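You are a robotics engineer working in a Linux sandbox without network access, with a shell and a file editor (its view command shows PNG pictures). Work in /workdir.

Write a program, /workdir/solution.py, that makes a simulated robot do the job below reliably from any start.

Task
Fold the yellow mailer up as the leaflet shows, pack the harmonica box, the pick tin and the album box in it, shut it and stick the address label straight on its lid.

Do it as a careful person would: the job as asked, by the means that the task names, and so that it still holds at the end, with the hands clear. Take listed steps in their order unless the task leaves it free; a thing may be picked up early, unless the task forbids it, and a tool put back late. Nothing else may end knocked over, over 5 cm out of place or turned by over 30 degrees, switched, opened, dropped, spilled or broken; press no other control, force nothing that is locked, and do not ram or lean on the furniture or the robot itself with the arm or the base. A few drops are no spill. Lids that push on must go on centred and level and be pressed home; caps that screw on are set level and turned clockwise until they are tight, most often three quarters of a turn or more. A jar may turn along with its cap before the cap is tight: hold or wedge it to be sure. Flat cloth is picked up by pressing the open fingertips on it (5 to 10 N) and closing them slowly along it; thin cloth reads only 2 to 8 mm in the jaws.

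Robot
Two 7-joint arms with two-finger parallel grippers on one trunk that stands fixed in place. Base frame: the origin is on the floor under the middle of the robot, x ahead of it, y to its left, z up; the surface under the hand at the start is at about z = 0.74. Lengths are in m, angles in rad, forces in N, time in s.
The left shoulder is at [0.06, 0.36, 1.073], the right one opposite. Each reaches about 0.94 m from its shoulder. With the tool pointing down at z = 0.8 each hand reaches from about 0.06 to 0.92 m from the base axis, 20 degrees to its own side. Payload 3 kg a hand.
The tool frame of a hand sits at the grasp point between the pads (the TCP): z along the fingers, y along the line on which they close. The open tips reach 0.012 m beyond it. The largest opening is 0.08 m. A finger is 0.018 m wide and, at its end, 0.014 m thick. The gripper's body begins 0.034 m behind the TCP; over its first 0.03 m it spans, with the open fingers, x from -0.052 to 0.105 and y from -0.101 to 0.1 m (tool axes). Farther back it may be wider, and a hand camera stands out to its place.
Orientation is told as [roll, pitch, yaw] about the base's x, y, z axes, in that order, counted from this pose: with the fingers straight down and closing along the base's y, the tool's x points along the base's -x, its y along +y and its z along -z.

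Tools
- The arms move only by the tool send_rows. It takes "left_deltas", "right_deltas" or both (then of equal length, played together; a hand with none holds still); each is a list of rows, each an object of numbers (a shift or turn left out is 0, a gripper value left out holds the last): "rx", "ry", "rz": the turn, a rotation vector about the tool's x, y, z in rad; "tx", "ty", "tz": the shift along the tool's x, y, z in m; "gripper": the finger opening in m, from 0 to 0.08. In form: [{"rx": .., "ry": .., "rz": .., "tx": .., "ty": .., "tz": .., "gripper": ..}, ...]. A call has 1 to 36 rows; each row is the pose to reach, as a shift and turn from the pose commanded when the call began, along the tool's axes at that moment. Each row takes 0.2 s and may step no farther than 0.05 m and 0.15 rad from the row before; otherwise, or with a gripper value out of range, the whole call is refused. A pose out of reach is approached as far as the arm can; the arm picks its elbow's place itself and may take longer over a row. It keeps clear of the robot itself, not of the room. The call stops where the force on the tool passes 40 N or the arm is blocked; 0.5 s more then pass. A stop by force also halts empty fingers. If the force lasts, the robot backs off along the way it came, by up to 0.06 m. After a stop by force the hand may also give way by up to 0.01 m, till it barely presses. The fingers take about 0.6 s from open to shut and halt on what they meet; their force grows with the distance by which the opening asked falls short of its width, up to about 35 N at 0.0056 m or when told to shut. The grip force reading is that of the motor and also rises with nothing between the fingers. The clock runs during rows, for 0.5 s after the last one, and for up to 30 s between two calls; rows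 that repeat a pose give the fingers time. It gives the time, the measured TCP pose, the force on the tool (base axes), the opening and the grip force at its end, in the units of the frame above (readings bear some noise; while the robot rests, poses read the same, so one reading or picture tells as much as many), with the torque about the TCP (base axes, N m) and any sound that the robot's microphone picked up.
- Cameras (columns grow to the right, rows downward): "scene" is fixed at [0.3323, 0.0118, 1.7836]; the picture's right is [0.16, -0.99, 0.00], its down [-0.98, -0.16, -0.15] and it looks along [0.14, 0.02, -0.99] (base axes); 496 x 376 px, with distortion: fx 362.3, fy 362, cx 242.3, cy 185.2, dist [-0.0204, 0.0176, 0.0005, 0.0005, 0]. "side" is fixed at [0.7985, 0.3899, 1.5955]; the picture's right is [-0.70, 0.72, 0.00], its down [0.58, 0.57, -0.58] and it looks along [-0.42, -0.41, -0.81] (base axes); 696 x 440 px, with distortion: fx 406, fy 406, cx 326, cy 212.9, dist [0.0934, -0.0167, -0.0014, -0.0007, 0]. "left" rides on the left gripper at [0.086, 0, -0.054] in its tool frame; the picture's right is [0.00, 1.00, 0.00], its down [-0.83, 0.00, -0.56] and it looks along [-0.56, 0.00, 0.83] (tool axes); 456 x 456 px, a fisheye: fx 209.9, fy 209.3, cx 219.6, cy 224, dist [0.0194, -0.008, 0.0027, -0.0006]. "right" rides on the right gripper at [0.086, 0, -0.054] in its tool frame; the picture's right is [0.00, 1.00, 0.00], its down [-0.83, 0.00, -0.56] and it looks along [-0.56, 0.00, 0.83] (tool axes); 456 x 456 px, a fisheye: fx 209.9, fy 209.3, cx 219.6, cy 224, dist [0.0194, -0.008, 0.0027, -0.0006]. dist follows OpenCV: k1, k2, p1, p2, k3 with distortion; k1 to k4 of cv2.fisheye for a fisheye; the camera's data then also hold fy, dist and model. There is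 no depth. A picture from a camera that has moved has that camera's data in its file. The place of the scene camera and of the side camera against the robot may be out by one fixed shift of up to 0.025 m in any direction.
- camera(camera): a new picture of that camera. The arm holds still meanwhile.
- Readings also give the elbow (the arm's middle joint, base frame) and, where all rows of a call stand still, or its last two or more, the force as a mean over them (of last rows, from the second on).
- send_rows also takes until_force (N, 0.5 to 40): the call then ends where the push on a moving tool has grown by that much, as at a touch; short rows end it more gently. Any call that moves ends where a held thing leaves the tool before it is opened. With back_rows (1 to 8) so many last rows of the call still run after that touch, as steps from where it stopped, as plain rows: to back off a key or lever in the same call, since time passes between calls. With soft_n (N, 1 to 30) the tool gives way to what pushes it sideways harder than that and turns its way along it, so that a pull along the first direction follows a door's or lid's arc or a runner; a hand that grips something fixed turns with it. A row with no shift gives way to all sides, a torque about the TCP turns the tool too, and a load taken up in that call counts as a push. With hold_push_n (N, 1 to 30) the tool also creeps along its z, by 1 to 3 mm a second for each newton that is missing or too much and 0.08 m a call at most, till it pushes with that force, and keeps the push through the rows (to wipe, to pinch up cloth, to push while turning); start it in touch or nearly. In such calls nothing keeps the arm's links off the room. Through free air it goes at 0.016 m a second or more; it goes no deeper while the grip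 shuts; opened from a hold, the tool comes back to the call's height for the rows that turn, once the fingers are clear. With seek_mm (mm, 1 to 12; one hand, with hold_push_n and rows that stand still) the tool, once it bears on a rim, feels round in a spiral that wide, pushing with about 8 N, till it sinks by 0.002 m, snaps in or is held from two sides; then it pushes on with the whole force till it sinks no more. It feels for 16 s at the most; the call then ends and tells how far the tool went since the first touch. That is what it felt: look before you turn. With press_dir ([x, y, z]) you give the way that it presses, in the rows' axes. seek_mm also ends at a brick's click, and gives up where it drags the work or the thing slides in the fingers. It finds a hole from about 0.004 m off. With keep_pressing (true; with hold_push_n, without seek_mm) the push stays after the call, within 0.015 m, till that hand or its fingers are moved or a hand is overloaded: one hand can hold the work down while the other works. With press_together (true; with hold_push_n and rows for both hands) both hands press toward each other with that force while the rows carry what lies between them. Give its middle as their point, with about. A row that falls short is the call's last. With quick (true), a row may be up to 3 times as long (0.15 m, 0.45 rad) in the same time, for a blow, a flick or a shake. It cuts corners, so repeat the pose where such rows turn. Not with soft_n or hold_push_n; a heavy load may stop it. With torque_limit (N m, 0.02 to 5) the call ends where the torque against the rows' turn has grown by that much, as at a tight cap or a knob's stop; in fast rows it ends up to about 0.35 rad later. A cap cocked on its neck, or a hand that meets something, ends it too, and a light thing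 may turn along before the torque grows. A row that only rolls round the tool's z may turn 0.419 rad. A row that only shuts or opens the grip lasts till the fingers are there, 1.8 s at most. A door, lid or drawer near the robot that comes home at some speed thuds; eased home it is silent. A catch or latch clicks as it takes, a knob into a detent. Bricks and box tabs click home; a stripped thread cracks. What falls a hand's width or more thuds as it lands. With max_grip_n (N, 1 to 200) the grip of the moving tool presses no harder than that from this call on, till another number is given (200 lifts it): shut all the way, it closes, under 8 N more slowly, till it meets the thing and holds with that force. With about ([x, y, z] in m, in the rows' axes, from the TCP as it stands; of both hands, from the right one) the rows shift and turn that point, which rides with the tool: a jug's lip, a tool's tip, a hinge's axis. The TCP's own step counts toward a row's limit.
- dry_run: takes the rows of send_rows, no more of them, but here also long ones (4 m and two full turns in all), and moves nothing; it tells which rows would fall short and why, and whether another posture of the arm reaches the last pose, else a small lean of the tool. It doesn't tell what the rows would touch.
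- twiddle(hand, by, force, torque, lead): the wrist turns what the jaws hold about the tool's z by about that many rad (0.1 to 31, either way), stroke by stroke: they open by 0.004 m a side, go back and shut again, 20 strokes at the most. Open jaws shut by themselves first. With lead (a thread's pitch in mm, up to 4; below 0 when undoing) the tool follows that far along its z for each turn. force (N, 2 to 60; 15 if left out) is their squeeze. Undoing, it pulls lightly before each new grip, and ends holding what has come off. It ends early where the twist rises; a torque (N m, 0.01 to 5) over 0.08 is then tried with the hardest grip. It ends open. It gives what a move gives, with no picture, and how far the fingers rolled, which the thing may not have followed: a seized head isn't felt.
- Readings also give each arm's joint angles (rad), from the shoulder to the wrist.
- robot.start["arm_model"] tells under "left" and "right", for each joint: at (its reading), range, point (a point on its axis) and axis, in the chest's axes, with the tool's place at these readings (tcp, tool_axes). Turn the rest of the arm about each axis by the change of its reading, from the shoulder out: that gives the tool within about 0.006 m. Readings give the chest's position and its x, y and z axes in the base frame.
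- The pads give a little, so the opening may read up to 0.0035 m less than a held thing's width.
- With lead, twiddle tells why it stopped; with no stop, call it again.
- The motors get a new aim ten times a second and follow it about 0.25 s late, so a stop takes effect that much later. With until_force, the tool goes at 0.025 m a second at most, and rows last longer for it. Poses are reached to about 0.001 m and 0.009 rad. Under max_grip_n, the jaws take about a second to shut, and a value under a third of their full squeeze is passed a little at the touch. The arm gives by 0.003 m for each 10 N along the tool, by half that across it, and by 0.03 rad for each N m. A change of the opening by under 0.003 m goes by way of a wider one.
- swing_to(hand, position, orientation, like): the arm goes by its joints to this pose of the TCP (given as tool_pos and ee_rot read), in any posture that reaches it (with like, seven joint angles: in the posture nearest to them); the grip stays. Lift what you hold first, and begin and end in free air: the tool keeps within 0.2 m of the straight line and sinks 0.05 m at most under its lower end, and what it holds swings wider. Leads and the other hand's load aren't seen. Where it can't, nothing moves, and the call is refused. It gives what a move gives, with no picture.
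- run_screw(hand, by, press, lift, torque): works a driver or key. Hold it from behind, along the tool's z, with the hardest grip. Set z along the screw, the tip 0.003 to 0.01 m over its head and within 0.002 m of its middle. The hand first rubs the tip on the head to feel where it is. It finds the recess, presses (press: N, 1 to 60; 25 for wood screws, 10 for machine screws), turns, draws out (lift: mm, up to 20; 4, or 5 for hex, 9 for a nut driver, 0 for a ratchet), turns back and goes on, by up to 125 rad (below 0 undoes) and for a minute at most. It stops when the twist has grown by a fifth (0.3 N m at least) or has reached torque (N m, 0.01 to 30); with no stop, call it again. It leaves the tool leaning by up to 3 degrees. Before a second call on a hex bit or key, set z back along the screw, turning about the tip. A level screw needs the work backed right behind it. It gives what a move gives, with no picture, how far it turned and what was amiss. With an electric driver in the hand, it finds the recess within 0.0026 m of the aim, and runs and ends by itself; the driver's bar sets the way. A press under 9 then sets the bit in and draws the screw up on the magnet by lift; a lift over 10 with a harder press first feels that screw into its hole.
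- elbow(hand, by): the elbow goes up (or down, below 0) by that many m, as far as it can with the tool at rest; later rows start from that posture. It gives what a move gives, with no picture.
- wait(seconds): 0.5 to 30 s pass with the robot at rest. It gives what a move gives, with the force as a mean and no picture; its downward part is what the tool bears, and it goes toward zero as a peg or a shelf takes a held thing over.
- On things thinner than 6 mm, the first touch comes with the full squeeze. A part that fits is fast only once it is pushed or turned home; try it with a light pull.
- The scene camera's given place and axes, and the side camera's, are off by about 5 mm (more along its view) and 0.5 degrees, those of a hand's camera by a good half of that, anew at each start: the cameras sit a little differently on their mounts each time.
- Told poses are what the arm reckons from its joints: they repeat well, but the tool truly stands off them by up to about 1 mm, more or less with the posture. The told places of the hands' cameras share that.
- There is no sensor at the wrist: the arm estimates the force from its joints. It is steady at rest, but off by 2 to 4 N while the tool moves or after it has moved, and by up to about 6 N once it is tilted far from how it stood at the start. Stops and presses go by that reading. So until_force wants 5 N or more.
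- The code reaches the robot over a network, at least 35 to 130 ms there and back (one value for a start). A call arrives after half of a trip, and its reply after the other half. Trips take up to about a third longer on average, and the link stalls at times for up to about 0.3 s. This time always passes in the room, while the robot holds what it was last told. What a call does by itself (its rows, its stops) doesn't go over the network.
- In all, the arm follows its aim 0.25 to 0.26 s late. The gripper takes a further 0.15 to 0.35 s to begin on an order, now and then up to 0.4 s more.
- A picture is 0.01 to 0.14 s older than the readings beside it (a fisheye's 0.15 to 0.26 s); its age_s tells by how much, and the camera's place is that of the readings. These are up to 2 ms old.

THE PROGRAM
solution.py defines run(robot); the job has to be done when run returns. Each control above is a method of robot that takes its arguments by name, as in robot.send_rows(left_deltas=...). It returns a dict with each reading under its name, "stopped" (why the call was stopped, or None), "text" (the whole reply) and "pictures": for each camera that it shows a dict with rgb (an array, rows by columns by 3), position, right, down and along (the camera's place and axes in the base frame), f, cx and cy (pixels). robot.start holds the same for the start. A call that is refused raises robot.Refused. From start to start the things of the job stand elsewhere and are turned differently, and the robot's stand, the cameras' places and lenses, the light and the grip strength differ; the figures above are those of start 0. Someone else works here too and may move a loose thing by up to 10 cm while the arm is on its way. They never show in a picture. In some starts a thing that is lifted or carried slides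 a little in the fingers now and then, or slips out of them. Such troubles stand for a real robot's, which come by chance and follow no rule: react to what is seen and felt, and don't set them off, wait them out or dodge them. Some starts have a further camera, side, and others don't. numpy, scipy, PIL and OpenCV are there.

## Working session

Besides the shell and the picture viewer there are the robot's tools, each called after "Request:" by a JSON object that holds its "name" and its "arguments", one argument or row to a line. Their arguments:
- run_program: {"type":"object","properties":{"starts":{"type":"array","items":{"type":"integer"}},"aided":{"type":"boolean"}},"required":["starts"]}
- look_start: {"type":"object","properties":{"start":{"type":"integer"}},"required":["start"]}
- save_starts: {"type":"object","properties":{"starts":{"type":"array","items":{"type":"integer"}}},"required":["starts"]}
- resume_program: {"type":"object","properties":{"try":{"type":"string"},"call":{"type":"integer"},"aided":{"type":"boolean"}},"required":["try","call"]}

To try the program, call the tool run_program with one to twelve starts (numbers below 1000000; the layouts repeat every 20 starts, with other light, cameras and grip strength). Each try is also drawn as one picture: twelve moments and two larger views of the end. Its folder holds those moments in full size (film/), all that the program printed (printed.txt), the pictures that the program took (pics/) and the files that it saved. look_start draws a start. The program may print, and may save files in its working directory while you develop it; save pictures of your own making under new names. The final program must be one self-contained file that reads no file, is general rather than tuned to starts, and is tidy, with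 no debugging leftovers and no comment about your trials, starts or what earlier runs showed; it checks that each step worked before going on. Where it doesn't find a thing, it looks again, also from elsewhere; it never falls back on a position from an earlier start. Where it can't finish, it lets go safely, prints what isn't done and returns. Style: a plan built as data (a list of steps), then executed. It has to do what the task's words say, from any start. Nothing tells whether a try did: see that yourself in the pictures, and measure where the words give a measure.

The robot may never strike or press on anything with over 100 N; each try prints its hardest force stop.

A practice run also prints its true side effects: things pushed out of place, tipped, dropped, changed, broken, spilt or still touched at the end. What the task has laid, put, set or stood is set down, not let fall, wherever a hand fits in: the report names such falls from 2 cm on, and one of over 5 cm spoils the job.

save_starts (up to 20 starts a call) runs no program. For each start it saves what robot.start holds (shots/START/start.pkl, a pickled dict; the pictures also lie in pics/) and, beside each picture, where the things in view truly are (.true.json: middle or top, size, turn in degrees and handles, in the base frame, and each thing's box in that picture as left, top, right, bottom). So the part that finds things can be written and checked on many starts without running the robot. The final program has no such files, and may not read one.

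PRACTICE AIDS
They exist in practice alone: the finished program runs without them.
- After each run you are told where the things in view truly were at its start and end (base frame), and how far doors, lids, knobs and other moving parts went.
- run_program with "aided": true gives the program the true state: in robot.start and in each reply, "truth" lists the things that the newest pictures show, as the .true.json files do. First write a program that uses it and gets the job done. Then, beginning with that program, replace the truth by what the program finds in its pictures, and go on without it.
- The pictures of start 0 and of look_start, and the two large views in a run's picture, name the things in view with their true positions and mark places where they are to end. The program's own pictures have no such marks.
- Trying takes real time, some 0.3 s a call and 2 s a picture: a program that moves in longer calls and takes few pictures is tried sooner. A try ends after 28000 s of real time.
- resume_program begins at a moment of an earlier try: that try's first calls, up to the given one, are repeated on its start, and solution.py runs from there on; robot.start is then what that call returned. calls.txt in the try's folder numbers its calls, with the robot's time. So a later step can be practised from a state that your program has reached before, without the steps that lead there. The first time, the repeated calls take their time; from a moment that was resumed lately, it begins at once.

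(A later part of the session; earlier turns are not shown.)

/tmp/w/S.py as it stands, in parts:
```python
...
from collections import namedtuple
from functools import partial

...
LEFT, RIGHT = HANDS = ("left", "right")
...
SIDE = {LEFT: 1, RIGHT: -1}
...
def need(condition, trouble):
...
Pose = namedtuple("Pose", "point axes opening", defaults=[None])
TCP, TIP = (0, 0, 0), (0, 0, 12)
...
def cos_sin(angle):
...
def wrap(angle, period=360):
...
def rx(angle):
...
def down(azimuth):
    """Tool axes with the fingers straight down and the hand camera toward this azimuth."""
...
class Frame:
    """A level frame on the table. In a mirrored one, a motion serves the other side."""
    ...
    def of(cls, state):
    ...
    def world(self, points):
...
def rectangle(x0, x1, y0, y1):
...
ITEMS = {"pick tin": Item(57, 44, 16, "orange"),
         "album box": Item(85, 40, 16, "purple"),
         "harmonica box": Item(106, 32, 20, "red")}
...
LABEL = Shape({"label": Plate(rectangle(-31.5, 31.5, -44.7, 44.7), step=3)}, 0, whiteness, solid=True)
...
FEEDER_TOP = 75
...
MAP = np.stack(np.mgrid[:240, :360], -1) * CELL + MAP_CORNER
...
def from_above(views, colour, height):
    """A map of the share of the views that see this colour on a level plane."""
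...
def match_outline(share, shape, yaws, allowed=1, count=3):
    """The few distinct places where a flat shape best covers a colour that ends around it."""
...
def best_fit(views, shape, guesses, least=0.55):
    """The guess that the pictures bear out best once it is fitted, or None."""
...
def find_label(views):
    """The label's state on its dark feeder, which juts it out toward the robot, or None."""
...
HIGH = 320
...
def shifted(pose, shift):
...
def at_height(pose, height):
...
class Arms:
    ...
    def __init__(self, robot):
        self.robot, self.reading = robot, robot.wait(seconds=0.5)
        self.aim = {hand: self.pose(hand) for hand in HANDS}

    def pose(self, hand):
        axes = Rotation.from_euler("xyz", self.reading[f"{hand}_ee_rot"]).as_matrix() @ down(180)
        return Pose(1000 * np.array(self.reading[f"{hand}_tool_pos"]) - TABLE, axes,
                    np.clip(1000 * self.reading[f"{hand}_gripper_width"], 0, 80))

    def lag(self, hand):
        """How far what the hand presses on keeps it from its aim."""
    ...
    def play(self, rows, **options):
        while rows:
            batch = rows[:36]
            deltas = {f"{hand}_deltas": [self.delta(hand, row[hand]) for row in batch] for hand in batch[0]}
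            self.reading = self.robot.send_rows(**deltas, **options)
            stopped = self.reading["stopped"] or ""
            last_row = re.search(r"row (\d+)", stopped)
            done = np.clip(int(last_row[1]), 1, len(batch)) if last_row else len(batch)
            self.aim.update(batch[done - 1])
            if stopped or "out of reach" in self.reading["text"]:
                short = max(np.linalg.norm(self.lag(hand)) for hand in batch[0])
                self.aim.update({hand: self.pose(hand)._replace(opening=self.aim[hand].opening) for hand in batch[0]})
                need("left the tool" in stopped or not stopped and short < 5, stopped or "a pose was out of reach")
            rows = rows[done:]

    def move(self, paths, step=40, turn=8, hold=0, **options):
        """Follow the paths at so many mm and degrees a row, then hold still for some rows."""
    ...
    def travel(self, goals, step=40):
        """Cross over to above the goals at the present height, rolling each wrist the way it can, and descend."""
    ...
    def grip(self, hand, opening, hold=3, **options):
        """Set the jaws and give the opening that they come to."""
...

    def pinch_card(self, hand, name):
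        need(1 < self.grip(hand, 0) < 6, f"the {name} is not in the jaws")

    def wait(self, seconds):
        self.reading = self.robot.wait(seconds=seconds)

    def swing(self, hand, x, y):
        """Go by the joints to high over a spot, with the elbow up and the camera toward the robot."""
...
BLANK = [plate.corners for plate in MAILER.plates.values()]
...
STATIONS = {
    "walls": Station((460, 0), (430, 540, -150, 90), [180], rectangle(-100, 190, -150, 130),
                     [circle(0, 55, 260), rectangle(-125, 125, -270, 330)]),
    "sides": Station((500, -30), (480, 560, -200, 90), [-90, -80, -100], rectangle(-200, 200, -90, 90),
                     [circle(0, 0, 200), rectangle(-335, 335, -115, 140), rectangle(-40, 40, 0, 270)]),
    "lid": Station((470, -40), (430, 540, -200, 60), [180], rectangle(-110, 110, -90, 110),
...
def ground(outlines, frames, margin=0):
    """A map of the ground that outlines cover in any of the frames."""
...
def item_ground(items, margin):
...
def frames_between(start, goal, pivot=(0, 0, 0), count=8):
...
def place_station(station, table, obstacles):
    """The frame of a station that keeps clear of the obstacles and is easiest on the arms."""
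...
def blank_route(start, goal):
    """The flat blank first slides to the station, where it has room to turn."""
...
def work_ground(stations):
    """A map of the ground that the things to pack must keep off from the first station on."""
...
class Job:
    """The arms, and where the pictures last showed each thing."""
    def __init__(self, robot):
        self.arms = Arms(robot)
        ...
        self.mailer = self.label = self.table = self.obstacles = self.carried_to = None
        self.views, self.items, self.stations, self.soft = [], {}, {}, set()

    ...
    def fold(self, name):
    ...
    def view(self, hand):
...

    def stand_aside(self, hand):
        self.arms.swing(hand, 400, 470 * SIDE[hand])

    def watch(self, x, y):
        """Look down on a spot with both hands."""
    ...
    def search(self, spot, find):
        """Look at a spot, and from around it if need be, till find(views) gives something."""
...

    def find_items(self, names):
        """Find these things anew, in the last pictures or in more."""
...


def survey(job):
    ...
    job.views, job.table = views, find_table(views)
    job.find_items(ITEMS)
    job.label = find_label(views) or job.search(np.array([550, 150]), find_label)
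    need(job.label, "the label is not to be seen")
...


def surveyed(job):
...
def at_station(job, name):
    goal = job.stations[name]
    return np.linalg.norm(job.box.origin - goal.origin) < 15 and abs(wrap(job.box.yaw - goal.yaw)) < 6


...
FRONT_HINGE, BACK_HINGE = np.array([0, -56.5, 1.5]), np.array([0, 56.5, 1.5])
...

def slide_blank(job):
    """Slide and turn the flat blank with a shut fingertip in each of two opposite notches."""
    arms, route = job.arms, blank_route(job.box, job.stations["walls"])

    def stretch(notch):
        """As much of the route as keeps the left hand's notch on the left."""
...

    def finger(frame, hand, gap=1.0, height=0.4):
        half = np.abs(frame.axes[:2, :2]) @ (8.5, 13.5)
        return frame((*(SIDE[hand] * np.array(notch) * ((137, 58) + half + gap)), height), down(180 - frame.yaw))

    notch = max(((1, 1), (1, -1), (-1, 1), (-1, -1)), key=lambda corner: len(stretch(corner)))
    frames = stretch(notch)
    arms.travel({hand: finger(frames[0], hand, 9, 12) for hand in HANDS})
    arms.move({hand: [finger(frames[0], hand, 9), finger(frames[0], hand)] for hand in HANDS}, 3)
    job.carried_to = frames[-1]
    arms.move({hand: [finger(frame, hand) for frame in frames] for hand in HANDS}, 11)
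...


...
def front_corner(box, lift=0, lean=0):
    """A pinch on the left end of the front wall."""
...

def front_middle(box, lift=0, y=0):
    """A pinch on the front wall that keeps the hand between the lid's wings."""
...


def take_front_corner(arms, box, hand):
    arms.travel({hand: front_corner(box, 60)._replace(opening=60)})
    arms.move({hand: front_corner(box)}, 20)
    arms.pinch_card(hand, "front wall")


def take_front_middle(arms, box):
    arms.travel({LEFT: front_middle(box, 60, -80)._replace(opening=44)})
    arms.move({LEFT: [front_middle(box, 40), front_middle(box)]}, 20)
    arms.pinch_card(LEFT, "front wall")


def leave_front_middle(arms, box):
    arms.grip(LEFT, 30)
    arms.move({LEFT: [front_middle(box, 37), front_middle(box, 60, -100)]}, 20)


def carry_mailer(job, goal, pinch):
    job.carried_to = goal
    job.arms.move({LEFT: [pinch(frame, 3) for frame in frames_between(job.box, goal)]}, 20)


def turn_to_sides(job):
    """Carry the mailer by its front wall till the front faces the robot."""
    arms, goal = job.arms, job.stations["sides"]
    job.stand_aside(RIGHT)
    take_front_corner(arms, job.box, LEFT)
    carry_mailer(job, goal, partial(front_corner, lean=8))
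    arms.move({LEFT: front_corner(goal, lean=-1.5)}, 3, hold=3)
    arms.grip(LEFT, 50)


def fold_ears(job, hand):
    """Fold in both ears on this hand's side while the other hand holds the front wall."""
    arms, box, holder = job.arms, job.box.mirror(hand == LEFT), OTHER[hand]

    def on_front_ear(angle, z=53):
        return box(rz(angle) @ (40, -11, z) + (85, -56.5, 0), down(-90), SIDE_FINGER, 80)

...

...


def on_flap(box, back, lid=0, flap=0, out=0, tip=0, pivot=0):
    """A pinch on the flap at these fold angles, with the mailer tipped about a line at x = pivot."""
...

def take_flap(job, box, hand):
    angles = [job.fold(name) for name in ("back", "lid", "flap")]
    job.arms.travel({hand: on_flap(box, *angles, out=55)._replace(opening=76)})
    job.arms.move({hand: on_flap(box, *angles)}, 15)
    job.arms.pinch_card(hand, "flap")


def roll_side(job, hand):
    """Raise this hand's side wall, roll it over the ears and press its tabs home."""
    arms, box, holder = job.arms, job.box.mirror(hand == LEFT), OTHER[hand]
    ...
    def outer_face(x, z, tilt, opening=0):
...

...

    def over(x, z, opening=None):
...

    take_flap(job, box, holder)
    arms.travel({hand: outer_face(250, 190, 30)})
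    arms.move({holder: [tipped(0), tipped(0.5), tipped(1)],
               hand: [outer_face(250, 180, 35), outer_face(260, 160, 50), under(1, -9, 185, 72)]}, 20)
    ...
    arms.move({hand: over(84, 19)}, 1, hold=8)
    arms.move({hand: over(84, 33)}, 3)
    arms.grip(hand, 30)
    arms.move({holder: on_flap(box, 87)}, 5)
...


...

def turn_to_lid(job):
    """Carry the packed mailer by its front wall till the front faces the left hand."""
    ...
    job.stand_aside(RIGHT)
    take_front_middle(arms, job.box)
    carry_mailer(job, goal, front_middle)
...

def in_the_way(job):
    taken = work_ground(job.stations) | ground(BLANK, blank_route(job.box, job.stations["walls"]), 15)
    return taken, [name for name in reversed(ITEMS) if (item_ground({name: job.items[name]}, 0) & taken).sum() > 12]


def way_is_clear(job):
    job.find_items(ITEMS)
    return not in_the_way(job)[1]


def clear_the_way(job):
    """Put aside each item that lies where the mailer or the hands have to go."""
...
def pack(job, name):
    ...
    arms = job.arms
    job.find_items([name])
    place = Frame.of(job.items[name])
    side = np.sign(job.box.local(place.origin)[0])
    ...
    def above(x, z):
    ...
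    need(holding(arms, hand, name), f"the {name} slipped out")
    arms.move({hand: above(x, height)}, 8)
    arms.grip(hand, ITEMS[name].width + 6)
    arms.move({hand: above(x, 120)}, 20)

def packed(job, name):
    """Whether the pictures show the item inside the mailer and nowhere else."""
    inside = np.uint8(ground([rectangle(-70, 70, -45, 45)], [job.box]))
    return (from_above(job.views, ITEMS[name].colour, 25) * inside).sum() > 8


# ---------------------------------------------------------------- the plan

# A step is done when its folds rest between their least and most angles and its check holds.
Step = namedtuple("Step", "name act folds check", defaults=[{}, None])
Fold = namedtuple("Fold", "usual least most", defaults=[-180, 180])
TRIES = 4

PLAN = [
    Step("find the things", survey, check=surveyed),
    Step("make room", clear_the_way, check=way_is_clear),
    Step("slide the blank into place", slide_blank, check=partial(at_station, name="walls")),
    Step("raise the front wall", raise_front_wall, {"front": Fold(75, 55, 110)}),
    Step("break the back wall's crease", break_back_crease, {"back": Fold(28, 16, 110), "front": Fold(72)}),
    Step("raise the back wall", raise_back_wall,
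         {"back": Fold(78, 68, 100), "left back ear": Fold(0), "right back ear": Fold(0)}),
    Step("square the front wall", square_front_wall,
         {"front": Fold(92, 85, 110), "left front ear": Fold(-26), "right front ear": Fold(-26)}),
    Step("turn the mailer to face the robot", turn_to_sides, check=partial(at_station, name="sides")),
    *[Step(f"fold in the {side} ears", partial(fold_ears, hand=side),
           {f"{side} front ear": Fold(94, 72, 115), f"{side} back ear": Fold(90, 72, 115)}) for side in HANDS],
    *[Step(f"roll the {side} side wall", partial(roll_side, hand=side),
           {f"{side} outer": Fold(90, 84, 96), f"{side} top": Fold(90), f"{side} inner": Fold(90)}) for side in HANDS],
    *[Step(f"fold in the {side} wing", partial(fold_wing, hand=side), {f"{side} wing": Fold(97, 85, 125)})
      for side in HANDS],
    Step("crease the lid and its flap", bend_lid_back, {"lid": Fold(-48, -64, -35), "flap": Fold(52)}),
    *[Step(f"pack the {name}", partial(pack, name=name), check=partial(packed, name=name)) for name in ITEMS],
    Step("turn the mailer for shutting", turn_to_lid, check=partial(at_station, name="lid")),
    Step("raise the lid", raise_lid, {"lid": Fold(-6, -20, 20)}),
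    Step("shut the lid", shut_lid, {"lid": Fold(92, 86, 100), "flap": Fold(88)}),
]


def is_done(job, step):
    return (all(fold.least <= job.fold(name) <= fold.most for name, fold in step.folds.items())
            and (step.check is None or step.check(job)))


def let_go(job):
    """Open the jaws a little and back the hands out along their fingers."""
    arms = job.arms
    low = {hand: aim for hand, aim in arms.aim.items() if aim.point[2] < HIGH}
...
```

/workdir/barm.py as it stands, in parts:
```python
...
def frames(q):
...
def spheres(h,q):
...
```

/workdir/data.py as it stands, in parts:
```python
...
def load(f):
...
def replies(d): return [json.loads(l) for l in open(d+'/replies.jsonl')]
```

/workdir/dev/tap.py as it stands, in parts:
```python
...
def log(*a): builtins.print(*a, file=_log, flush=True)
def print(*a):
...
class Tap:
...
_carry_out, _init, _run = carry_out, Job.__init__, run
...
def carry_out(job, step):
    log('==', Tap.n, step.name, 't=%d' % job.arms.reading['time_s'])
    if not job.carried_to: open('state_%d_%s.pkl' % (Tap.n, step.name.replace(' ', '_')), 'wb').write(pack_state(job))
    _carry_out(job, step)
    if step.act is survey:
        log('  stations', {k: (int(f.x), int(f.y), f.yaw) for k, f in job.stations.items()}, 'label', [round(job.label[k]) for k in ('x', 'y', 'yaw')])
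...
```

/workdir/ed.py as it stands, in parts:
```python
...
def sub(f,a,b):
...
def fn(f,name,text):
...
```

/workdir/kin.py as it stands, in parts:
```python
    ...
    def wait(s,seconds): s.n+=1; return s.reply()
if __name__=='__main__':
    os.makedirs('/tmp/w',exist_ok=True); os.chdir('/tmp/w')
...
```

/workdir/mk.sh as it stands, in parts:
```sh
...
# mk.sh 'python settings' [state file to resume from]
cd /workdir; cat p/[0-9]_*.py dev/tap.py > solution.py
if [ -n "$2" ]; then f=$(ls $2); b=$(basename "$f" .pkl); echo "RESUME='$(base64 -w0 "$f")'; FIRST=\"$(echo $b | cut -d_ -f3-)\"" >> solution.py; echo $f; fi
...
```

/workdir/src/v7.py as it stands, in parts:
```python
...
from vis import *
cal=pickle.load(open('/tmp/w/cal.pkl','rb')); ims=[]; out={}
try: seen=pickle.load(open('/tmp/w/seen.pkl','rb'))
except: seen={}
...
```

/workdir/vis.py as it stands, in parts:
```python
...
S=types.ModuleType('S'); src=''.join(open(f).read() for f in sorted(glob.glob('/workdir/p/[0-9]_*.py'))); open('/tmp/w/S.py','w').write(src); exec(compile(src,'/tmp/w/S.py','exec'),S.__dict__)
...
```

```bash
cd /workdir && python3 - <<'EOF'
from ed import *
# ---- arms
sub(3,'''        self.aim = {hand: self.pose(hand) for hand in HANDS}
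''','''        self.aim, self.clicks = {hand: self.pose(hand) for hand in HANDS}, 0
''')
sub(3,'''            stopped = self.reading["stopped"] or ""
''','''            self.clicks += self.reading["text"].count("click")
            stopped = self.reading["stopped"] or ""
''')
sub(3,'''    def wait(self, seconds):''','''    def set_down(self, hand, lowest):
        """Lower the hand till what it holds bears on something."""
        with suppress(Setback):
            self.move({hand: at_height(self.aim[hand], lowest)}, 2, until_force=7)

    def wait(self, seconds):''')
sub(1,"from functools import partial","from contextlib import suppress\nfrom functools import partial")
# ---- job
sub(5,"self.views, self.items, self.stations, self.soft = [], {}, {}, set()","self.views, self.items, self.stations = [], {}, {}\n        self.soft, self.latched, self.stowed = set(), set(), set()")
fn(5,'stand_aside','''
    def stand_aside(self, hand, far=False):
        x, y = (280, 690) if far else (400, 470)
        self.arms.swing(hand, x, y * SIDE[hand])
''')
fn(5,'find_items','''
    def has_left(self, name):
        """Whether the last pictures show bare table or card where an item lay."""
        bare = from_above(self.views, "table", 10) + 0.5 * from_above(self.views, "yellow", 10) * (self.fold("front") < 10)
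        return bare[item_ground({name: self.items[name]}, 0)].mean() > 0.4

    def find_again(self, name):
        """Find an item outside the mailer, in the last pictures or in more, and tell whether that worked."""
        table = self.table * ~ground([rectangle(-80, 80, -50, 50)] * len(self.latched), [self.box])
        find = partial(find_item, name=name, table=table)
        found = find(self.views) or self.search(Frame.of(self.items.get(name, self.mailer)).origin * (1, 0.5, 0), find)
        self.items.update({name: found} if found else {})
        return bool(found)
''')
sub(5,"    job.find_items(ITEMS)\n",'''    for name in ITEMS:
        need(job.find_again(name), f"the {name} is not to be seen")
''')
sub(5,"< 15 and abs(wrap(job.box.yaw - goal.yaw)) < 6","< 25 and abs(wrap(job.box.yaw - goal.yaw)) < 8")
# ---- fold
sub(6,"def slide_blank(job):","def slide_blank(job, goal):")
sub(6,'blank_route(job.box, job.stations["walls"])','blank_route(job.box, goal)')
sub(6,'''    def finger(frame, hand, gap=1.0, height=0.4):
        half = np.abs(frame.axes[:2, :2]) @ (8.5, 13.5)
        return frame((*(SIDE[hand] * np.array(notch) * ((137, 58) + half + gap)), height), down(180 - frame.yaw))
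''','''    def finger(frame, hand, gap=1.0, height=1.1):
        half = np.abs(frame.axes[:2, :2]) @ (8.5, 13.5)
        spot = SIDE[hand] * np.array(notch) * ((137, 58) + half + gap)
        return frame((*spot, levels[hand] + height), down(180 - frame.yaw))
''')
sub(6,"    frames = stretch(notch)\n","    frames, levels = stretch(notch), dict.fromkeys(HANDS, 0)\n")
sub(6,'''    arms.move({hand: [finger(frames[0], hand, 9), finger(frames[0], hand)] for hand in HANDS}, 3)
''','''    arms.move({hand: finger(frames[0], hand, 9, -1.5) for hand in HANDS}, 1)
    levels = {hand: arms.lag(hand)[2] - 1.5 for hand in HANDS}
    need(max(levels.values()) < 2, "a fingertip stands on the blank")
    arms.move({hand: [finger(frames[0], hand, 9), finger(frames[0], hand)] for hand in HANDS}, 3)
''')
s=open('p/6_fold.py').read()
a=s.index('def front_middle('); b=s.index('def fold_ears(')
s=s[:a]+'''def take_front_corner(arms, box, hand):
    arms.travel({hand: front_corner(box, 60)._replace(opening=60)})
    arms.move({hand: front_corner(box)}, 20)
    arms.pinch_card(hand, "front wall")


def front_middle(box, lift=0, y=0):
    """A pinch on the front wall that keeps the hand between the lid's wings."""
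    return box(FRONT_HINGE + (-30, y, 56 + lift), down(180), TCP)


def take_front_middle(job):
    arms, box, y = job.arms, job.box, -62 * cos_sin(job.fold("front"))[0]
    arms.travel({LEFT: front_middle(box, 60, -80)._replace(opening=44)})
    arms.move({LEFT: [front_middle(box, 40, y), front_middle(box, 0, y)]}, 20)
    arms.move({LEFT: front_middle(box)._replace(opening=20)}, 8)
    arms.pinch_card(LEFT, "front wall")


def leave_front_middle(arms, box):
    arms.grip(LEFT, 40)
    arms.move({LEFT: [front_middle(box, 37), front_middle(box, 60, -100)]}, 20)


def bring_mailer(job, name):
    """Move the mailer to a station: slid while it is flat, carried by its front wall later."""
    arms, goal = job.arms, job.stations[name]
    if job.fold("front") < 45:
        return slide_blank(job, goal)
    job.stand_aside(RIGHT)
    take_front_middle(job)
    job.carried_to = goal
    arms.move({LEFT: [front_middle(frame, 3) for frame in frames_between(job.box, goal)]}, 16)
    arms.move({LEFT: front_middle(goal)}, 1.5)
    leave_front_middle(arms, goal)


'''+s[b:]
s=s.replace("take_front_middle(arms, box)","take_front_middle(job)").replace("take_front_middle(arms, job.box)","take_front_middle(job)")
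open('p/6_fold.py','w').write(s)
fn(6,'turn_to_lid','')
fn(6,'take_flap','''
def take_flap(job, box, hand):
    """Put the open jaws over the flap, wherever it leans, and shut them while righting it."""
    angles, upright = [job.fold(name) for name in ("back", "lid", "flap")], on_flap(box, 85)
    job.arms.travel({hand: Pose(on_flap(box, *angles, out=50).point, upright.axes, 76)})
    job.arms.move({hand: Pose(on_flap(box, *angles).point, upright.axes)}, 15)
    job.arms.move({hand: upright._replace(opening=14)}, 10)
    job.arms.pinch_card(hand, "flap")
''')
sub(6,'''    take_flap(job, box, holder)
    arms.travel({hand: outer_face(250, 190, 30)})''','''    take_flap(job, box, holder)
    arms.clicks = 0
    arms.travel({hand: outer_face(250, 190, 30)})''')
sub(6,'''    arms.move({hand: over(84, 33)}, 3)
''','''    job.latched.update([hand] if arms.clicks else [])
    arms.move({hand: over(84, 33)}, 3)
''')
# ---- pack
fn(7,'in_the_way','''
def in_the_way(job):
    """The ground that the work needs, and the items that lie on it."""
    route = blank_route(job.box, job.stations["walls"]) if job.fold("front") < 45 else []
    taken = work_ground(job.stations) | ground(BLANK, route, 15)
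    return taken, [name for name in reversed(ITEMS) if (item_ground({name: job.items[name]}, 0) & taken).sum() > 12]
''')
fn(7,'way_is_clear','''
def way_is_clear(job):
    for name in filter(job.has_left, ITEMS):
        need(job.find_again(name), f"the {name} is not to be seen")
    return not in_the_way(job)[1]
''')
sub(7,"    job.find_items([name])\n","")
sub(7,'''    arms.move({hand: above(x, height)}, 8)
''','''    job.stowed.add(name)
    arms.move({hand: above(x, height)}, 8)
''')
fn(7,'packed','''
def packed(job, name):
    """Whether the item shows inside the mailer, after it was let into it or is nowhere else to be seen."""
    if name not in job.stowed and (not job.has_left(name) or job.find_again(name)):
        return False
    inside = ground([rectangle(-70, 70, -45, 45)], [job.box])
    if from_above(job.views, ITEMS[name].colour, 25)[inside].sum() < 8 and job.find_again(name):
        job.stowed.discard(name)
        return False
    return True
''')
open('p/8_label.py','w').write('''

# ---------------------------------------------------------------- the label
# The label bends between its thirds. One third juts out from the feeder and serves as a tab.

THIRD, BITE = 29.7, 9
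LID_TOP = 75
LABEL_PLACE = (22, 1, 0)


def on_tab(frame, root, lift, pitch, opening=0):
    """The lower pad under the tab's edge, with the tab lifted about its root and the fingers pitched down."""
    edge = root + rx(-lift) @ (0, -THIRD, 0)
    return frame(edge, rx(90 - pitch) @ down(180), (0, -opening / 2, TIP[2] - BITE), opening)


def peel_label(job):
    """Look at the label from close by, lift its tab with one finger, pinch it and peel it off."""
    arms, pitch = job.arms, 58
    job.stand_aside(RIGHT)
    for _ in range(3):
        before = Frame.of(job.label)
        arms.travel({LEFT: before((10, -50, 170), rx(15) @ down(180), opening=70)})
        arms.wait(0.5)
        found = find_label([job.view(LEFT)])
        need(found, "the label is not on its feeder")
        job.label, label = found, Frame.of(found)
        if np.linalg.norm(label.origin - before.origin) < 15:
            break
    root = np.array([0, -THIRD / 2, FEEDER_TOP])
    under = on_tab(label, root, -14, pitch, 50)
    arms.move({LEFT: [shifted(under, label.axes @ shift) for shift in ((0, -18, 40), (0, -18, 0))]}, 20)
    arms.move({LEFT: [under] + [on_tab(label, root, lift, pitch, opening)
                                for lift, opening in ((0, 46), (20, 34), (40, 22), (pitch, 8))]}, 3)
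    arms.move({LEFT: on_tab(label, root, pitch, pitch)}, hold=5)
    peel = [(0, THIRD / 2, FEEDER_TOP) + rx(-angle) @ (0, -THIRD, 0) for angle in (15, 30, 45, pitch)]
    arms.move({LEFT: [on_tab(label, spot, pitch, pitch) for spot in peel + [peel[-1] + (0, 0, 40)]]}, 4)
    arms.move({LEFT: at_height(arms.aim[LEFT], 200)}, 15)


def label_near(views, frame, height, pitch=0):
    """The state of the label at about this height and turn, or None."""
    white = cv2.morphologyEx(from_above(views, "white", height), cv2.MORPH_CLOSE, np.ones((5, 5)))
    near = np.linalg.norm(MAP - frame.origin[:2], axis=2) < 45
    guesses = match_outline(white, LABEL, frame.yaw + np.arange(-40, 41, 8), near)
    return best_fit(views, LABEL, [{**guess, "z": height, "pitch": pitch} for guess in guesses])


def stick_label(job):
    """Lay the label's far end on the lid, hold it there with the other hand, let the tab go and press it all on."""
    arms, pitch = job.arms, 32
    place = Frame(*job.box.world(LABEL_PLACE)[:2], job.box.yaw)

    def holding_at(height, opening=0, back=0):
        return on_tab(place, (0, -THIRD / 2, LID_TOP + height) + rx(-pitch) @ (0, -back, 0), pitch, pitch, opening)

    def presser(y, height):
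        return place((0, y, LID_TOP + height), rx(-55) @ down(-90), (-8, 0, 12), 0)

    peel_label(job)
    arms.travel({LEFT: holding_at(50)}, 20)
    arms.travel({RIGHT: presser(75, 50)})
    arms.wait(0.5)
    held = label_near([job.view(RIGHT)], place, LID_TOP + 41, -pitch - 3)
    need(held, "the label is not in the jaws")
    arms.move({LEFT: holding_at(3)}, 4)
    arms.wait(0.5)
    job.view(RIGHT)
    arms.move({RIGHT: presser(THIRD, 8)}, 15)
    arms.move({RIGHT: [presser(THIRD, -5), presser(THIRD, -5), presser(THIRD, 5), presser(5, 5), presser(5, -6)]}, 1.5)
    job.view(RIGHT)
    arms.move({LEFT: [holding_at(3, 8)] * 4 + [holding_at(3, 8, 25)]}, 3)
    job.view(RIGHT)
    arms.move({LEFT: holding_at(40, 8, 120)})
    arms.move({RIGHT: [presser(5, 5), presser(-THIRD, 5), presser(-THIRD, -8)]}, 1.5, hold=3)
    arms.move({RIGHT: presser(-THIRD, 20)}, 5)


def labelled(job):
    found = label_near(job.views, job.box, LID_TOP)
    return bool(found) and abs(wrap(found["yaw"] - job.box.yaw)) < 8
''')
open('p/9_plan.py','w').write('''

# ---------------------------------------------------------------- the plan

# A step is done when its folds rest between their least and most angles and its check holds.
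# The steps that it needs are seen to before each try, since things may have been moved meanwhile.
Step = namedtuple("Step", "name act needs folds check", defaults=[(), {}, None])
Fold = namedtuple("Fold", "usual least most", defaults=[-180, 180])
TRIES = 4


def mailer_at(name):
    return Step(f"bring the mailer to where its {name} can be worked on", partial(bring_mailer, name=name),
                check=partial(at_station, name=name))


ROOM = Step("make room", clear_the_way, check=way_is_clear)
FOR_WALLS, FOR_SIDES = (ROOM, mailer_at("walls")), (ROOM, mailer_at("sides"))
FOR_PACKING, FOR_LID = [mailer_at("sides")], [mailer_at("lid")]

PLAN = [
    Step("find the things", survey, check=surveyed),
    Step("raise the front wall", raise_front_wall, FOR_WALLS, {"front": Fold(75, 50, 110)}),
    Step("crease the back wall", break_back_crease, FOR_WALLS, {"back": Fold(28, 16, 110), "front": Fold(72)}),
    Step("raise the back wall", raise_back_wall, FOR_WALLS,
         {"back": Fold(78, 66, 100), "left back ear": Fold(0), "right back ear": Fold(0)}),
    Step("square the front wall", square_front_wall, FOR_WALLS,
         {"front": Fold(92, 85, 110), "left front ear": Fold(-26), "right front ear": Fold(-26)}),
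    *[Step(f"fold in the {side} ears", partial(fold_ears, hand=side), FOR_SIDES,
           {"back": Fold(70), f"{side} front ear": Fold(94, 72, 115), f"{side} back ear": Fold(86, 72, 115)})
      for side in HANDS],
    *[Step(f"roll the {side} side wall", partial(roll_side, hand=side), FOR_SIDES,
           {"back": Fold(84), f"{side} outer": Fold(90, 82, 98), f"{side} top": Fold(90), f"{side} inner": Fold(90)},
           lambda job, side=side: side in job.latched) for side in HANDS],
    *[Step(f"fold in the {side} wing", partial(fold_wing, hand=side), FOR_SIDES, {f"{side} wing": Fold(97, 85, 125)})
      for side in HANDS],
    Step("crease the lid and its flap", bend_lid_back, FOR_SIDES, {"lid": Fold(-48, -64, -35), "flap": Fold(52)}),
    *[Step(f"pack the {name}", partial(pack, name=name), FOR_PACKING, check=partial(packed, name=name))
      for name in ITEMS],
    Step("raise the lid", raise_lid, FOR_LID, {"lid": Fold(-6, -20, 20)}),
    Step("shut the lid", shut_lid, FOR_LID, {"lid": Fold(92, 86, 100), "flap": Fold(88)}),
    Step("stick the label on", stick_label, FOR_LID, check=labelled),
]


def is_done(job, step):
    return (all(fold.least <= job.fold(name) <= fold.most for name, fold in step.folds.items())
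            and (step.check is None or step.check(job)))


def let_go(job):
    """Set down what the hands hold, ease the jaws and back out along the fingers."""
    arms = job.arms
    for hand in [hand for hand in HANDS if arms.aim[hand].point[2] < HIGH]:
        with suppress(Setback):
            width = arms.pose(hand).opening
            if width > arms.aim[hand].opening + 25:
                arms.set_down(hand, 4)
            arms.grip(hand, min(80, width + 14 * (width > arms.aim[hand].opening + 1)), max_grip_n=200)
            arms.move({hand: shifted(arms.aim[hand], -50 * arms.aim[hand].axes[:, 2])}, 10)


def carry_out(job, step):
    """Try a step till the pictures show it done."""
    for _ in range(TRIES):
        if is_done(job, step):
            return
        for needed in step.needs:
            carry_out(job, needed)
        try:
            step.act(job)
        except (Setback, job.arms.robot.Refused) as trouble:
            print(f"{step.name}: {trouble}")
            let_go(job)
        if surveyed(job):
            job.look({name: fold.usual for name, fold in step.folds.items()})
    need(is_done(job, step), f"{TRIES} tries to {step.name} failed")


def run(robot):
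    job = Job(robot)
    for number, step in enumerate(PLAN):
        try:
            carry_out(job, step)
        except (Setback, robot.Refused) as trouble:
            let_go(job)
            print(f"Could not {step.name}: {trouble}")
            print("Not done: " + "; ".join(left.name for left in PLAN[number:]))
            return
    print("The mailer is folded, packed, shut and labelled.")
''')
sub('dev/tap.py',"""    log('==', Tap.n, step.name, 't=%d' % job.arms.reading['time_s'])
    if not job.carried_to:""","""    act = step.act
    def logged(job):
        log('==', Tap.n, step.name[:40], 't=%d' % job.arms.reading['time_s']); act(job)
    if step.needs and not job.carried_to:""")
sub('dev/tap.py',"    _carry_out(job, step)\n","    _carry_out(job, step._replace(act=logged))\n")
EOF
cat > kc.py <<'EOF'
"kc.py [layouts]: kinematic check of the whole plan (fake robot, ideal folds)"
import sys,pickle,traceback; from vis import *; import arm,barm
from scipy.spatial.transform import Rotation as Rot
H=S.HANDS; seen=pickle.load(open('/tmp/w/seen.pkl','rb')); cal=pickle.load(open('/tmp/w/cal.pkl','rb'))
class Fake:
    class Refused(Exception): pass
    def __init__(s): s.cmd={h:arm.fk(h,barm.Q0) for h in H}; s.g={h:.08 for h in H}; s.rows=[]; s.t=0; s.n=0
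    def reply(s):
        d=dict(stopped=None,text='',time_s=s.t); s.t+=.65; s.n+=1
        for h in H: d.update({h+'_tool_pos':list(s.cmd[h][0]/1000),h+'_ee_rot':list(Rot.from_matrix(s.cmd[h][1]@barm.R0).as_euler('xyz')),h+'_gripper_width':s.g[h]})
        return d
    def at(s):
        f=sys._getframe(2)
        while f.f_code.co_name in ('play','move','travel','grip','pinch_card','swing','stand_aside'): f=f.f_back
        return '%s:%d'%(f.f_code.co_name,f.f_lineno)+('<'+s.step if f.f_code.co_name in('rise','watch') else '')
    def send_rows(s,left_deltas=None,right_deltas=None,**k):
        D={h:r for h,r in (('left',left_deltas),('right',right_deltas)) if r}; c0=dict(s.cmd); at=s.at()
        for i in range(len(list(D.values())[0])):
            s.t+=.2
            for h,r in D.items():
                r=r[i]; p,R=c0[h]; s.cmd[h]=(p+R@[r[a]*1000 for a in ('tx','ty','tz')],R@Rot.from_rotvec([r[a] for a in ('rx','ry','rz')]).as_matrix()); s.g[h]=r['gripper']; assert 0<=s.g[h]<=.08
            if not s.rows or any(np.abs(s.cmd[h][0]-s.rows[-1][1][h][0]).max()>10 or np.abs(s.cmd[h][1]-s.rows[-1][1][h][1]).max()>.04 for h in H): s.rows.append((at,dict(s.cmd),None))
        return s.reply()
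    def swing_to(s,hand,position,orientation,like):
        s.cmd[hand]=(np.array(position)*1000,barm.R0); s.rows.append((s.at(),dict(s.cmd),(hand,arm.ik(hand,like,*s.cmd[hand],it=60)[0]))); s.t+=1; return s.reply()
    def wait(s,seconds): s.t+=seconds-.5; return s.reply()
def record(L,stations=None,plan=None,state={}):
    tb,it,lb,ob=seen[L]; r=Fake(); r.step=''; job=S.Job(r); job.mailer={**cal[L][1],**state}; job.items=dict(it); job.table,job.label,job.obstacles=tb,lb,ob
    job.stations=stations or {k:S.place_station(v,tb,ob) for k,v in S.STATIONS.items()}
    def look(hoped):
        p=job.carried_to or job.box; job.watch(*p.world((0,30,0))[:2]); job.mailer={**job.mailer,**hoped,'x':p.x,'y':p.y,'yaw':p.yaw}; job.carried_to=None
    job.look=look; job.view=lambda h:None; job.has_left=lambda n:False
    S.need=lambda c,t:(not c and 'room' in t) and print(L,t); S.find_item=lambda v,name,*a,**k:job.items[name]; S.find_label=lambda v:lb; S.label_near=lambda v,f,*a,**k:dict(x=f.x,y=f.y,yaw=f.yaw,z=0)
    look({})
    for st in plan or S.PLAN[1:]:
        for n in st.needs:
            if not n.check(job): r.step=n.name[:9]; n.act(job); look({})
        r.step=st.name[-14:]; st.act(job); look({k:f.usual for k,f in st.folds.items()})
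    r.job=job; return r
def scan(recs,tags,G=12):
    n=len(recs); q={h:np.tile(barm.Q0,(n,1)) for h in H}; bad={}
    Fd=[S.Frame.of(r.job.label) for r in recs]; Fo=np.array([f.origin+S.TABLE for f in Fd]); Fa=np.array([f.axes for f in Fd])
    def note(kind,val,lim,row,extra=None):
        for i in np.flatnonzero((val<lim)&live):
            k=(row[i][0],kind+('' if extra is None else str(extra[i]))); d=bad.setdefault(k,{}); d[tags[i]]=min(d.get(tags[i],1e9),val[i])
    for i in range(max(len(r.rows) for r in recs)):
        row=[r.rows[min(i,len(r.rows)-1)] for r in recs]; live=np.array([i<len(r.rows) for r in recs])
        for j,r in enumerate(row):
            if r[2]: q[r[2][0]][j]=r[2][1]
        for h in H:
            P,R=np.array([r[1][h][0] for r in row]),np.array([r[1][h][1] for r in row]); q0=q[h]; q[h],e=barm.ik(h,q0,P,R,4)
            m=np.minimum(q[h]-arm.LO,arm.HI-q[h])
            for j in np.flatnonzero((m.min(1)<0)|(e>1)): q[h][j],e[j]=arm.ik(h,q0[j],P[j],R[j])
            note(h[0]+' short j',-e,-1,row,m.argmin(1)+1); note(h[0]+' q4',q[h][:,3]*100,62,row); note(h[0]+' q6',q[h][:,5]*100,-25,row); note(h[0]+' jump',-np.abs(q[h]-q0).max(1)*100,-70,row)
            X=np.einsum('nkj,nji->nki',barm.spheres(h,q[h])-Fo[:,None],Fa)
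            d=np.minimum(np.linalg.norm(np.maximum(np.abs(X-(0,39,0))-(60,59,75),0),axis=2),np.linalg.norm(np.maximum(np.abs(X-(0,-30,75))-(31,15,0),0),axis=2))-barm.S[:,4]
            note(h[0]+' feeder',np.where(['peel' in r[0] for r in row],99,d.min(1)),10,row)
        g,l=barm.gap(q['left'],q['right']); note('gap',g,G,row,l)
    for (at,kind),d in bad.items(): print('%-34s %-12s'%(at,kind),' '.join('%s:%d'%kv for kv in sorted(d.items(),key=lambda kv:kv[1])[:9]),'(%d)'%len(d) if len(d)>9 else '')
if __name__=='__main__':
    Ls=list(map(int,sys.argv[1:])) or list(range(20)); recs=[record(L) for L in Ls]; print('sim s',int(recs[0].t),'calls',recs[0].n); scan(recs,Ls)
EOF
time python3 kc.py
```

```text
sim s 941 calls 390
pick_up:1224                       gap65        19:-32 4:0 
pick_up:1233                       r jump       4:-76 
slide_blank:869                    l feeder     14:-11 
slide_blank:870                    l feeder     14:-11 
slide_blank:873                    l feeder     14:-5 
clear_the_way:1268                 r short j1   4:-117 
slide_blank:875                    l feeder     14:9 
clear_the_way:1270                 r short j1   4:-121 
rise:761<make room                 r short j1   4:-152 
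slide_blank:875                    l short j2   10:-24 
slide_blank:875                    l q4         10:44 
rise:761<make room                 gap87        12:-34 6:4 
rise:761<make room                 gap88        12:-34 6:0 
pick_up:1220                       gap88        6:0 
rise:761<make room                 r jump       13:-111 
rise:761<make room                 gap56        18:-10 6:-3 16:-1 
raise_front_wall:897               r q6         19:-34 13:-30 14:-25 
raise_front_wall:898               r q6         19:-36 13:-33 14:-27 18:-26 
rise:761<make room                 gap86        12:-2 
raise_front_wall:902               r q6         19:-38 13:-34 14:-28 18:-28 
raise_front_wall:903               r q6         19:-38 13:-34 14:-28 18:-28 
raise_front_wall:904               r q6         19:-38 13:-34 14:-28 18:-28 
raise_front_wall:905               r q6         19:-38 13:-34 14:-28 18:-28 
raise_front_wall:908               r q6         19:-38 13:-34 14:-28 18:-28 
slide_blank:869                    l jump       6:-74 
rise:761<bring the                 r jump       2:-176 
raise_front_wall:904               l q6         1:-44 6:-34 17:-32 4:-31 9:-30 12:-29 0:-28 
raise_front_wall:896               r q6         19:-30 13:-27 
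raise_front_wall:905               l q6         1:-50 6:-27 17:-26 4:-26 
raise_front_wall:908               l q6         1:-54 
rise:761<the front wall            r q6         10:-37 19:-30 13:-27 
hold_side_chain:944                l jump       9:-137 12:-119 15:-100 14:-100 8:-100 3:-100 5:-100 18:-100 16:-100 (14)
hold_side_chain:944                r q6         10:-36 
hold_side_chain:945                r q6         10:-41 7:-26 
hold_side_chain:946                r q6         10:-47 7:-32 4:-31 17:-27 
square_front_wall:973              r q6         10:-47 7:-32 4:-31 17:-27 
square_front_wall:974              r q6         10:-47 7:-32 4:-31 17:-27 
square_front_wall:975              r q6         10:-47 7:-32 4:-31 17:-27 
square_front_wall:977              r q6         10:-47 7:-32 4:-31 17:-27 
hold_side_chain:944                r jump       11:-139 1:-139 5:-120 14:-120 3:-120 8:-120 15:-120 18:-120 16:-120 (11)
roll_side:1086                     l feeder     2:-21 0:-3 19:0 
roll_side:1088                     l feeder     2:-17 0:-4 19:4 
roll_side:1090                     l feeder     2:2 
roll_side:1099                     gap85        4:2 17:4 10:5 
roll_side:1103                     gap85        4:2 17:4 10:5 
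pack:1295                          r jump       2:-112 
shut_lid:1188                      gap88        2:11 4:11 17:11 7:11 10:11 6:11 13:11 1:11 11:11 (20)
stick_label:1373                   l q6         8:-57 9:-57 19:-57 16:-57 1:-57 5:-57 0:-56 2:-56 6:-33 (13)
peel_label:1344                    l jump       19:-153 0:-153 12:-148 18:-122 4:-119 11:-96 
stick_label:1374                   l q6         2:-52 8:-45 16:-45 9:-45 19:-45 1:-45 5:-45 0:-44 6:-26 (10)
stick_label:1378                   l q6         2:-53 8:-43 16:-43 9:-43 19:-43 1:-43 5:-43 0:-42 10:-39 (10)
stick_label:1381                   l q6         2:-53 10:-39 8:-38 16:-37 9:-37 19:-37 1:-37 5:-37 0:-36 
stick_label:1373                   l short j7   7:-12 11:-9 13:-4 
stick_label:1382                   l q6         2:-53 10:-39 8:-38 16:-37 9:-37 19:-37 1:-37 5:-37 0:-36 
stick_label:1373                   l jump       4:-266 3:-169 7:-141 13:-120 11:-112 6:-102 17:-91 15:-90 18:-84 (10)
stick_label:1384                   l q6         2:-54 8:-42 16:-41 9:-41 19:-41 1:-41 5:-41 0:-40 10:-36 
stick_label:1386                   l q6         9:-57 16:-57 19:-57 1:-57 5:-57 2:-57 0:-56 10:-56 8:-55 (11)
peel_label:1344                    l q6         12:-56 4:-55 3:-35 13:-34 1:-32 9:-28 
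peel_label:1345                    l q6         12:-55 4:-52 13:-32 3:-32 1:-30 9:-26 
stick_label:1387                   l q6         9:-57 16:-57 19:-57 1:-57 5:-57 2:-57 0:-56 10:-56 8:-55 (11)
stick_label:1388                   l q6         9:-57 16:-57 19:-57 1:-57 5:-57 2:-57 0:-56 10:-56 8:-55 (11)
rise:761<k the label on            l q6         10:-57 5:-57 0:-57 8:-57 16:-57 6:-57 2:-57 9:-57 1:-57 (11)
watch:772<k the label on           l q6         10:-57 5:-57 0:-57 8:-57 16:-57 6:-57 2:-57 9:-57 1:-57 (11)
peel_label:1349                    l q6         12:-48 4:-46 13:-27 1:-25 
rise:761<k the label on            l short j6   0:-15 8:-15 16:-15 5:-15 9:-13 1:-13 19:-13 6:-8 
watch:772<k the label on           l short j6   16:-15 5:-15 0:-15 8:-15 9:-13 1:-13 19:-13 6:-8 /tmp/w/S.py:671: RuntimeWarning: overflow encountered in multiply
  return cv2.distanceTransform(bare, cv2.DIST_L2, 5) * CELL <= margin

real	0m46.247s
user	0m45.754s
sys	0m0.571s
```

```bash
cd /workdir && python3 - <<'EOF'
from vis import *
for d,ns in (('031_start3',(74,77,79,84,90,93,108,111,114,117,122,125,129)),('031_start0',(99,102,104))):
  for r in data.replies('runs/'+d):
    if r['n'] in ns: print(r['n'],r['at'],*[f"{np.array(r[h+'_joint angles'])} e{(np.array(r[h+'_elbow'])*1000).astype(int)}" for h in S.HANDS])
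EOF
python3 mont.py 5 250 shots/{0,1,2,3,4,7,10,12,14,19}/pics/000_scene.png 2>&1 | tail -1
```

```text
74 watch:760 [ 0.5  -0.38  0.02  2.47  0.01  1.06  0.51] e[  23  377 1396] [ 0.38 -0.47  0.01  2.54  0.    1.07  0.39] e[  -4 -385 1392]
77 raise_front_wall:873 [ 0.65  0.4  -0.14  2.47  0.19  0.28 -1.32] e[ 224  249 1332] [ 0.67  0.47  0.01  2.3   1.19  0.32 -2.02] e[ 228 -224 1317]
79 raise_front_wall:875 [ 0.62  0.48 -0.1   2.45  0.21  0.22 -1.33] e[ 243  241 1316] [ 0.64  0.55  0.05  2.26  1.26  0.29 -2.11] e[ 246 -216 1300]
84 raise_front_wall:882 [-0.21  0.64  0.76  2.42  0.14  0.03 -1.31] e[ 304  353 1290] [ 0.64  0.55  0.04  2.26  1.25  0.29 -2.1 ] e[ 246 -216 1300]
90 watch:760 [ 0.5  -0.38  0.02  2.47  0.01  1.05  0.51] e[  24  378 1397] [ 0.37 -0.46  0.02  2.54  0.01  1.07  0.38] e[  -4 -383 1391]
93 break_back_crease:903 [0.59 0.09 0.02 2.53 0.5  0.42 0.17] e[ 151  297 1380] [ 0.27  0.07 -0.13  2.55  1.28  0.92  0.67] e[ 163 -342 1382]
108 watch:760 [ 0.51 -0.37  0.01  2.46  0.01  1.06  0.52] e[  28  376 1398] [ 0.36 -0.46  0.02  2.54  0.01  1.06  0.38] e[  -4 -383 1392]
111 hold_side_chain:921 [ 1.64  0.41 -0.69  2.57 -1.04  0.07  2.05] e[  99  172 1337] [ 0.13  0.04 -0.45  2.61  1.06  1.27  0.49] e[ 150 -384 1386]
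114 raise_back_wall:935 [ 1.77  0.59 -0.77  2.58 -0.73 -0.08  1.87] e[  69  127 1302] [ 0.06  0.58 -0.35  2.43  1.32  1.48  0.12] e[ 299 -374 1295]
117 raise_back_wall:939 [ 1.77  0.59 -0.76  2.58 -0.72 -0.07  1.88] e[  71  129 1302] [0.63 0.44 0.01 2.36 1.85 0.62 0.47] e[ 228 -235 1324]
122 watch:760 [ 0.51 -0.37  0.02  2.46  0.01  1.05  0.52] e[  26  378 1397] [ 0.36 -0.47  0.02  2.54  0.01  1.06  0.38] e[  -5 -383 1392]
125 hold_side_chain:921 [ 0.61  0.17 -0.18  2.42  0.06  0.56 -1.16] e[ 178  295 1370] [ 1.67  0.41 -0.72  2.58 -1.07  0.06  2.07] e[  96 -170 1336]
129 square_front_wall:951 [ 0.53  0.5   0.12  2.23  0.83  0.3  -1.71] e[ 248  239 1310] [ 1.79  0.6  -0.79  2.58 -0.78 -0.09  1.9 ] e[  67 -127 1301]
99 watch:760 [ 0.57 -0.38  0.02  2.47  0.    1.05  0.59] e[  24  381 1396] [ 0.34 -0.55  0.01  2.61  0.01  1.08  0.34] e[ -29 -389 1386]
102 raise_front_wall:873 [ 0.72  0.4  -0.14  2.48  0.2   0.28 -1.26] e[ 216  239 1333] [ 0.76  0.43 -0.09  2.37  1.31  0.35 -2.14] e[ 215 -224 1325]
104 raise_front_wall:875 [ 0.68  0.48 -0.1   2.45  0.22  0.22 -1.28] e[ 233  229 1316] [ 0.73  0.51 -0.05  2.32  1.39  0.33 -2.23] e[ 232 -214 1309]
```

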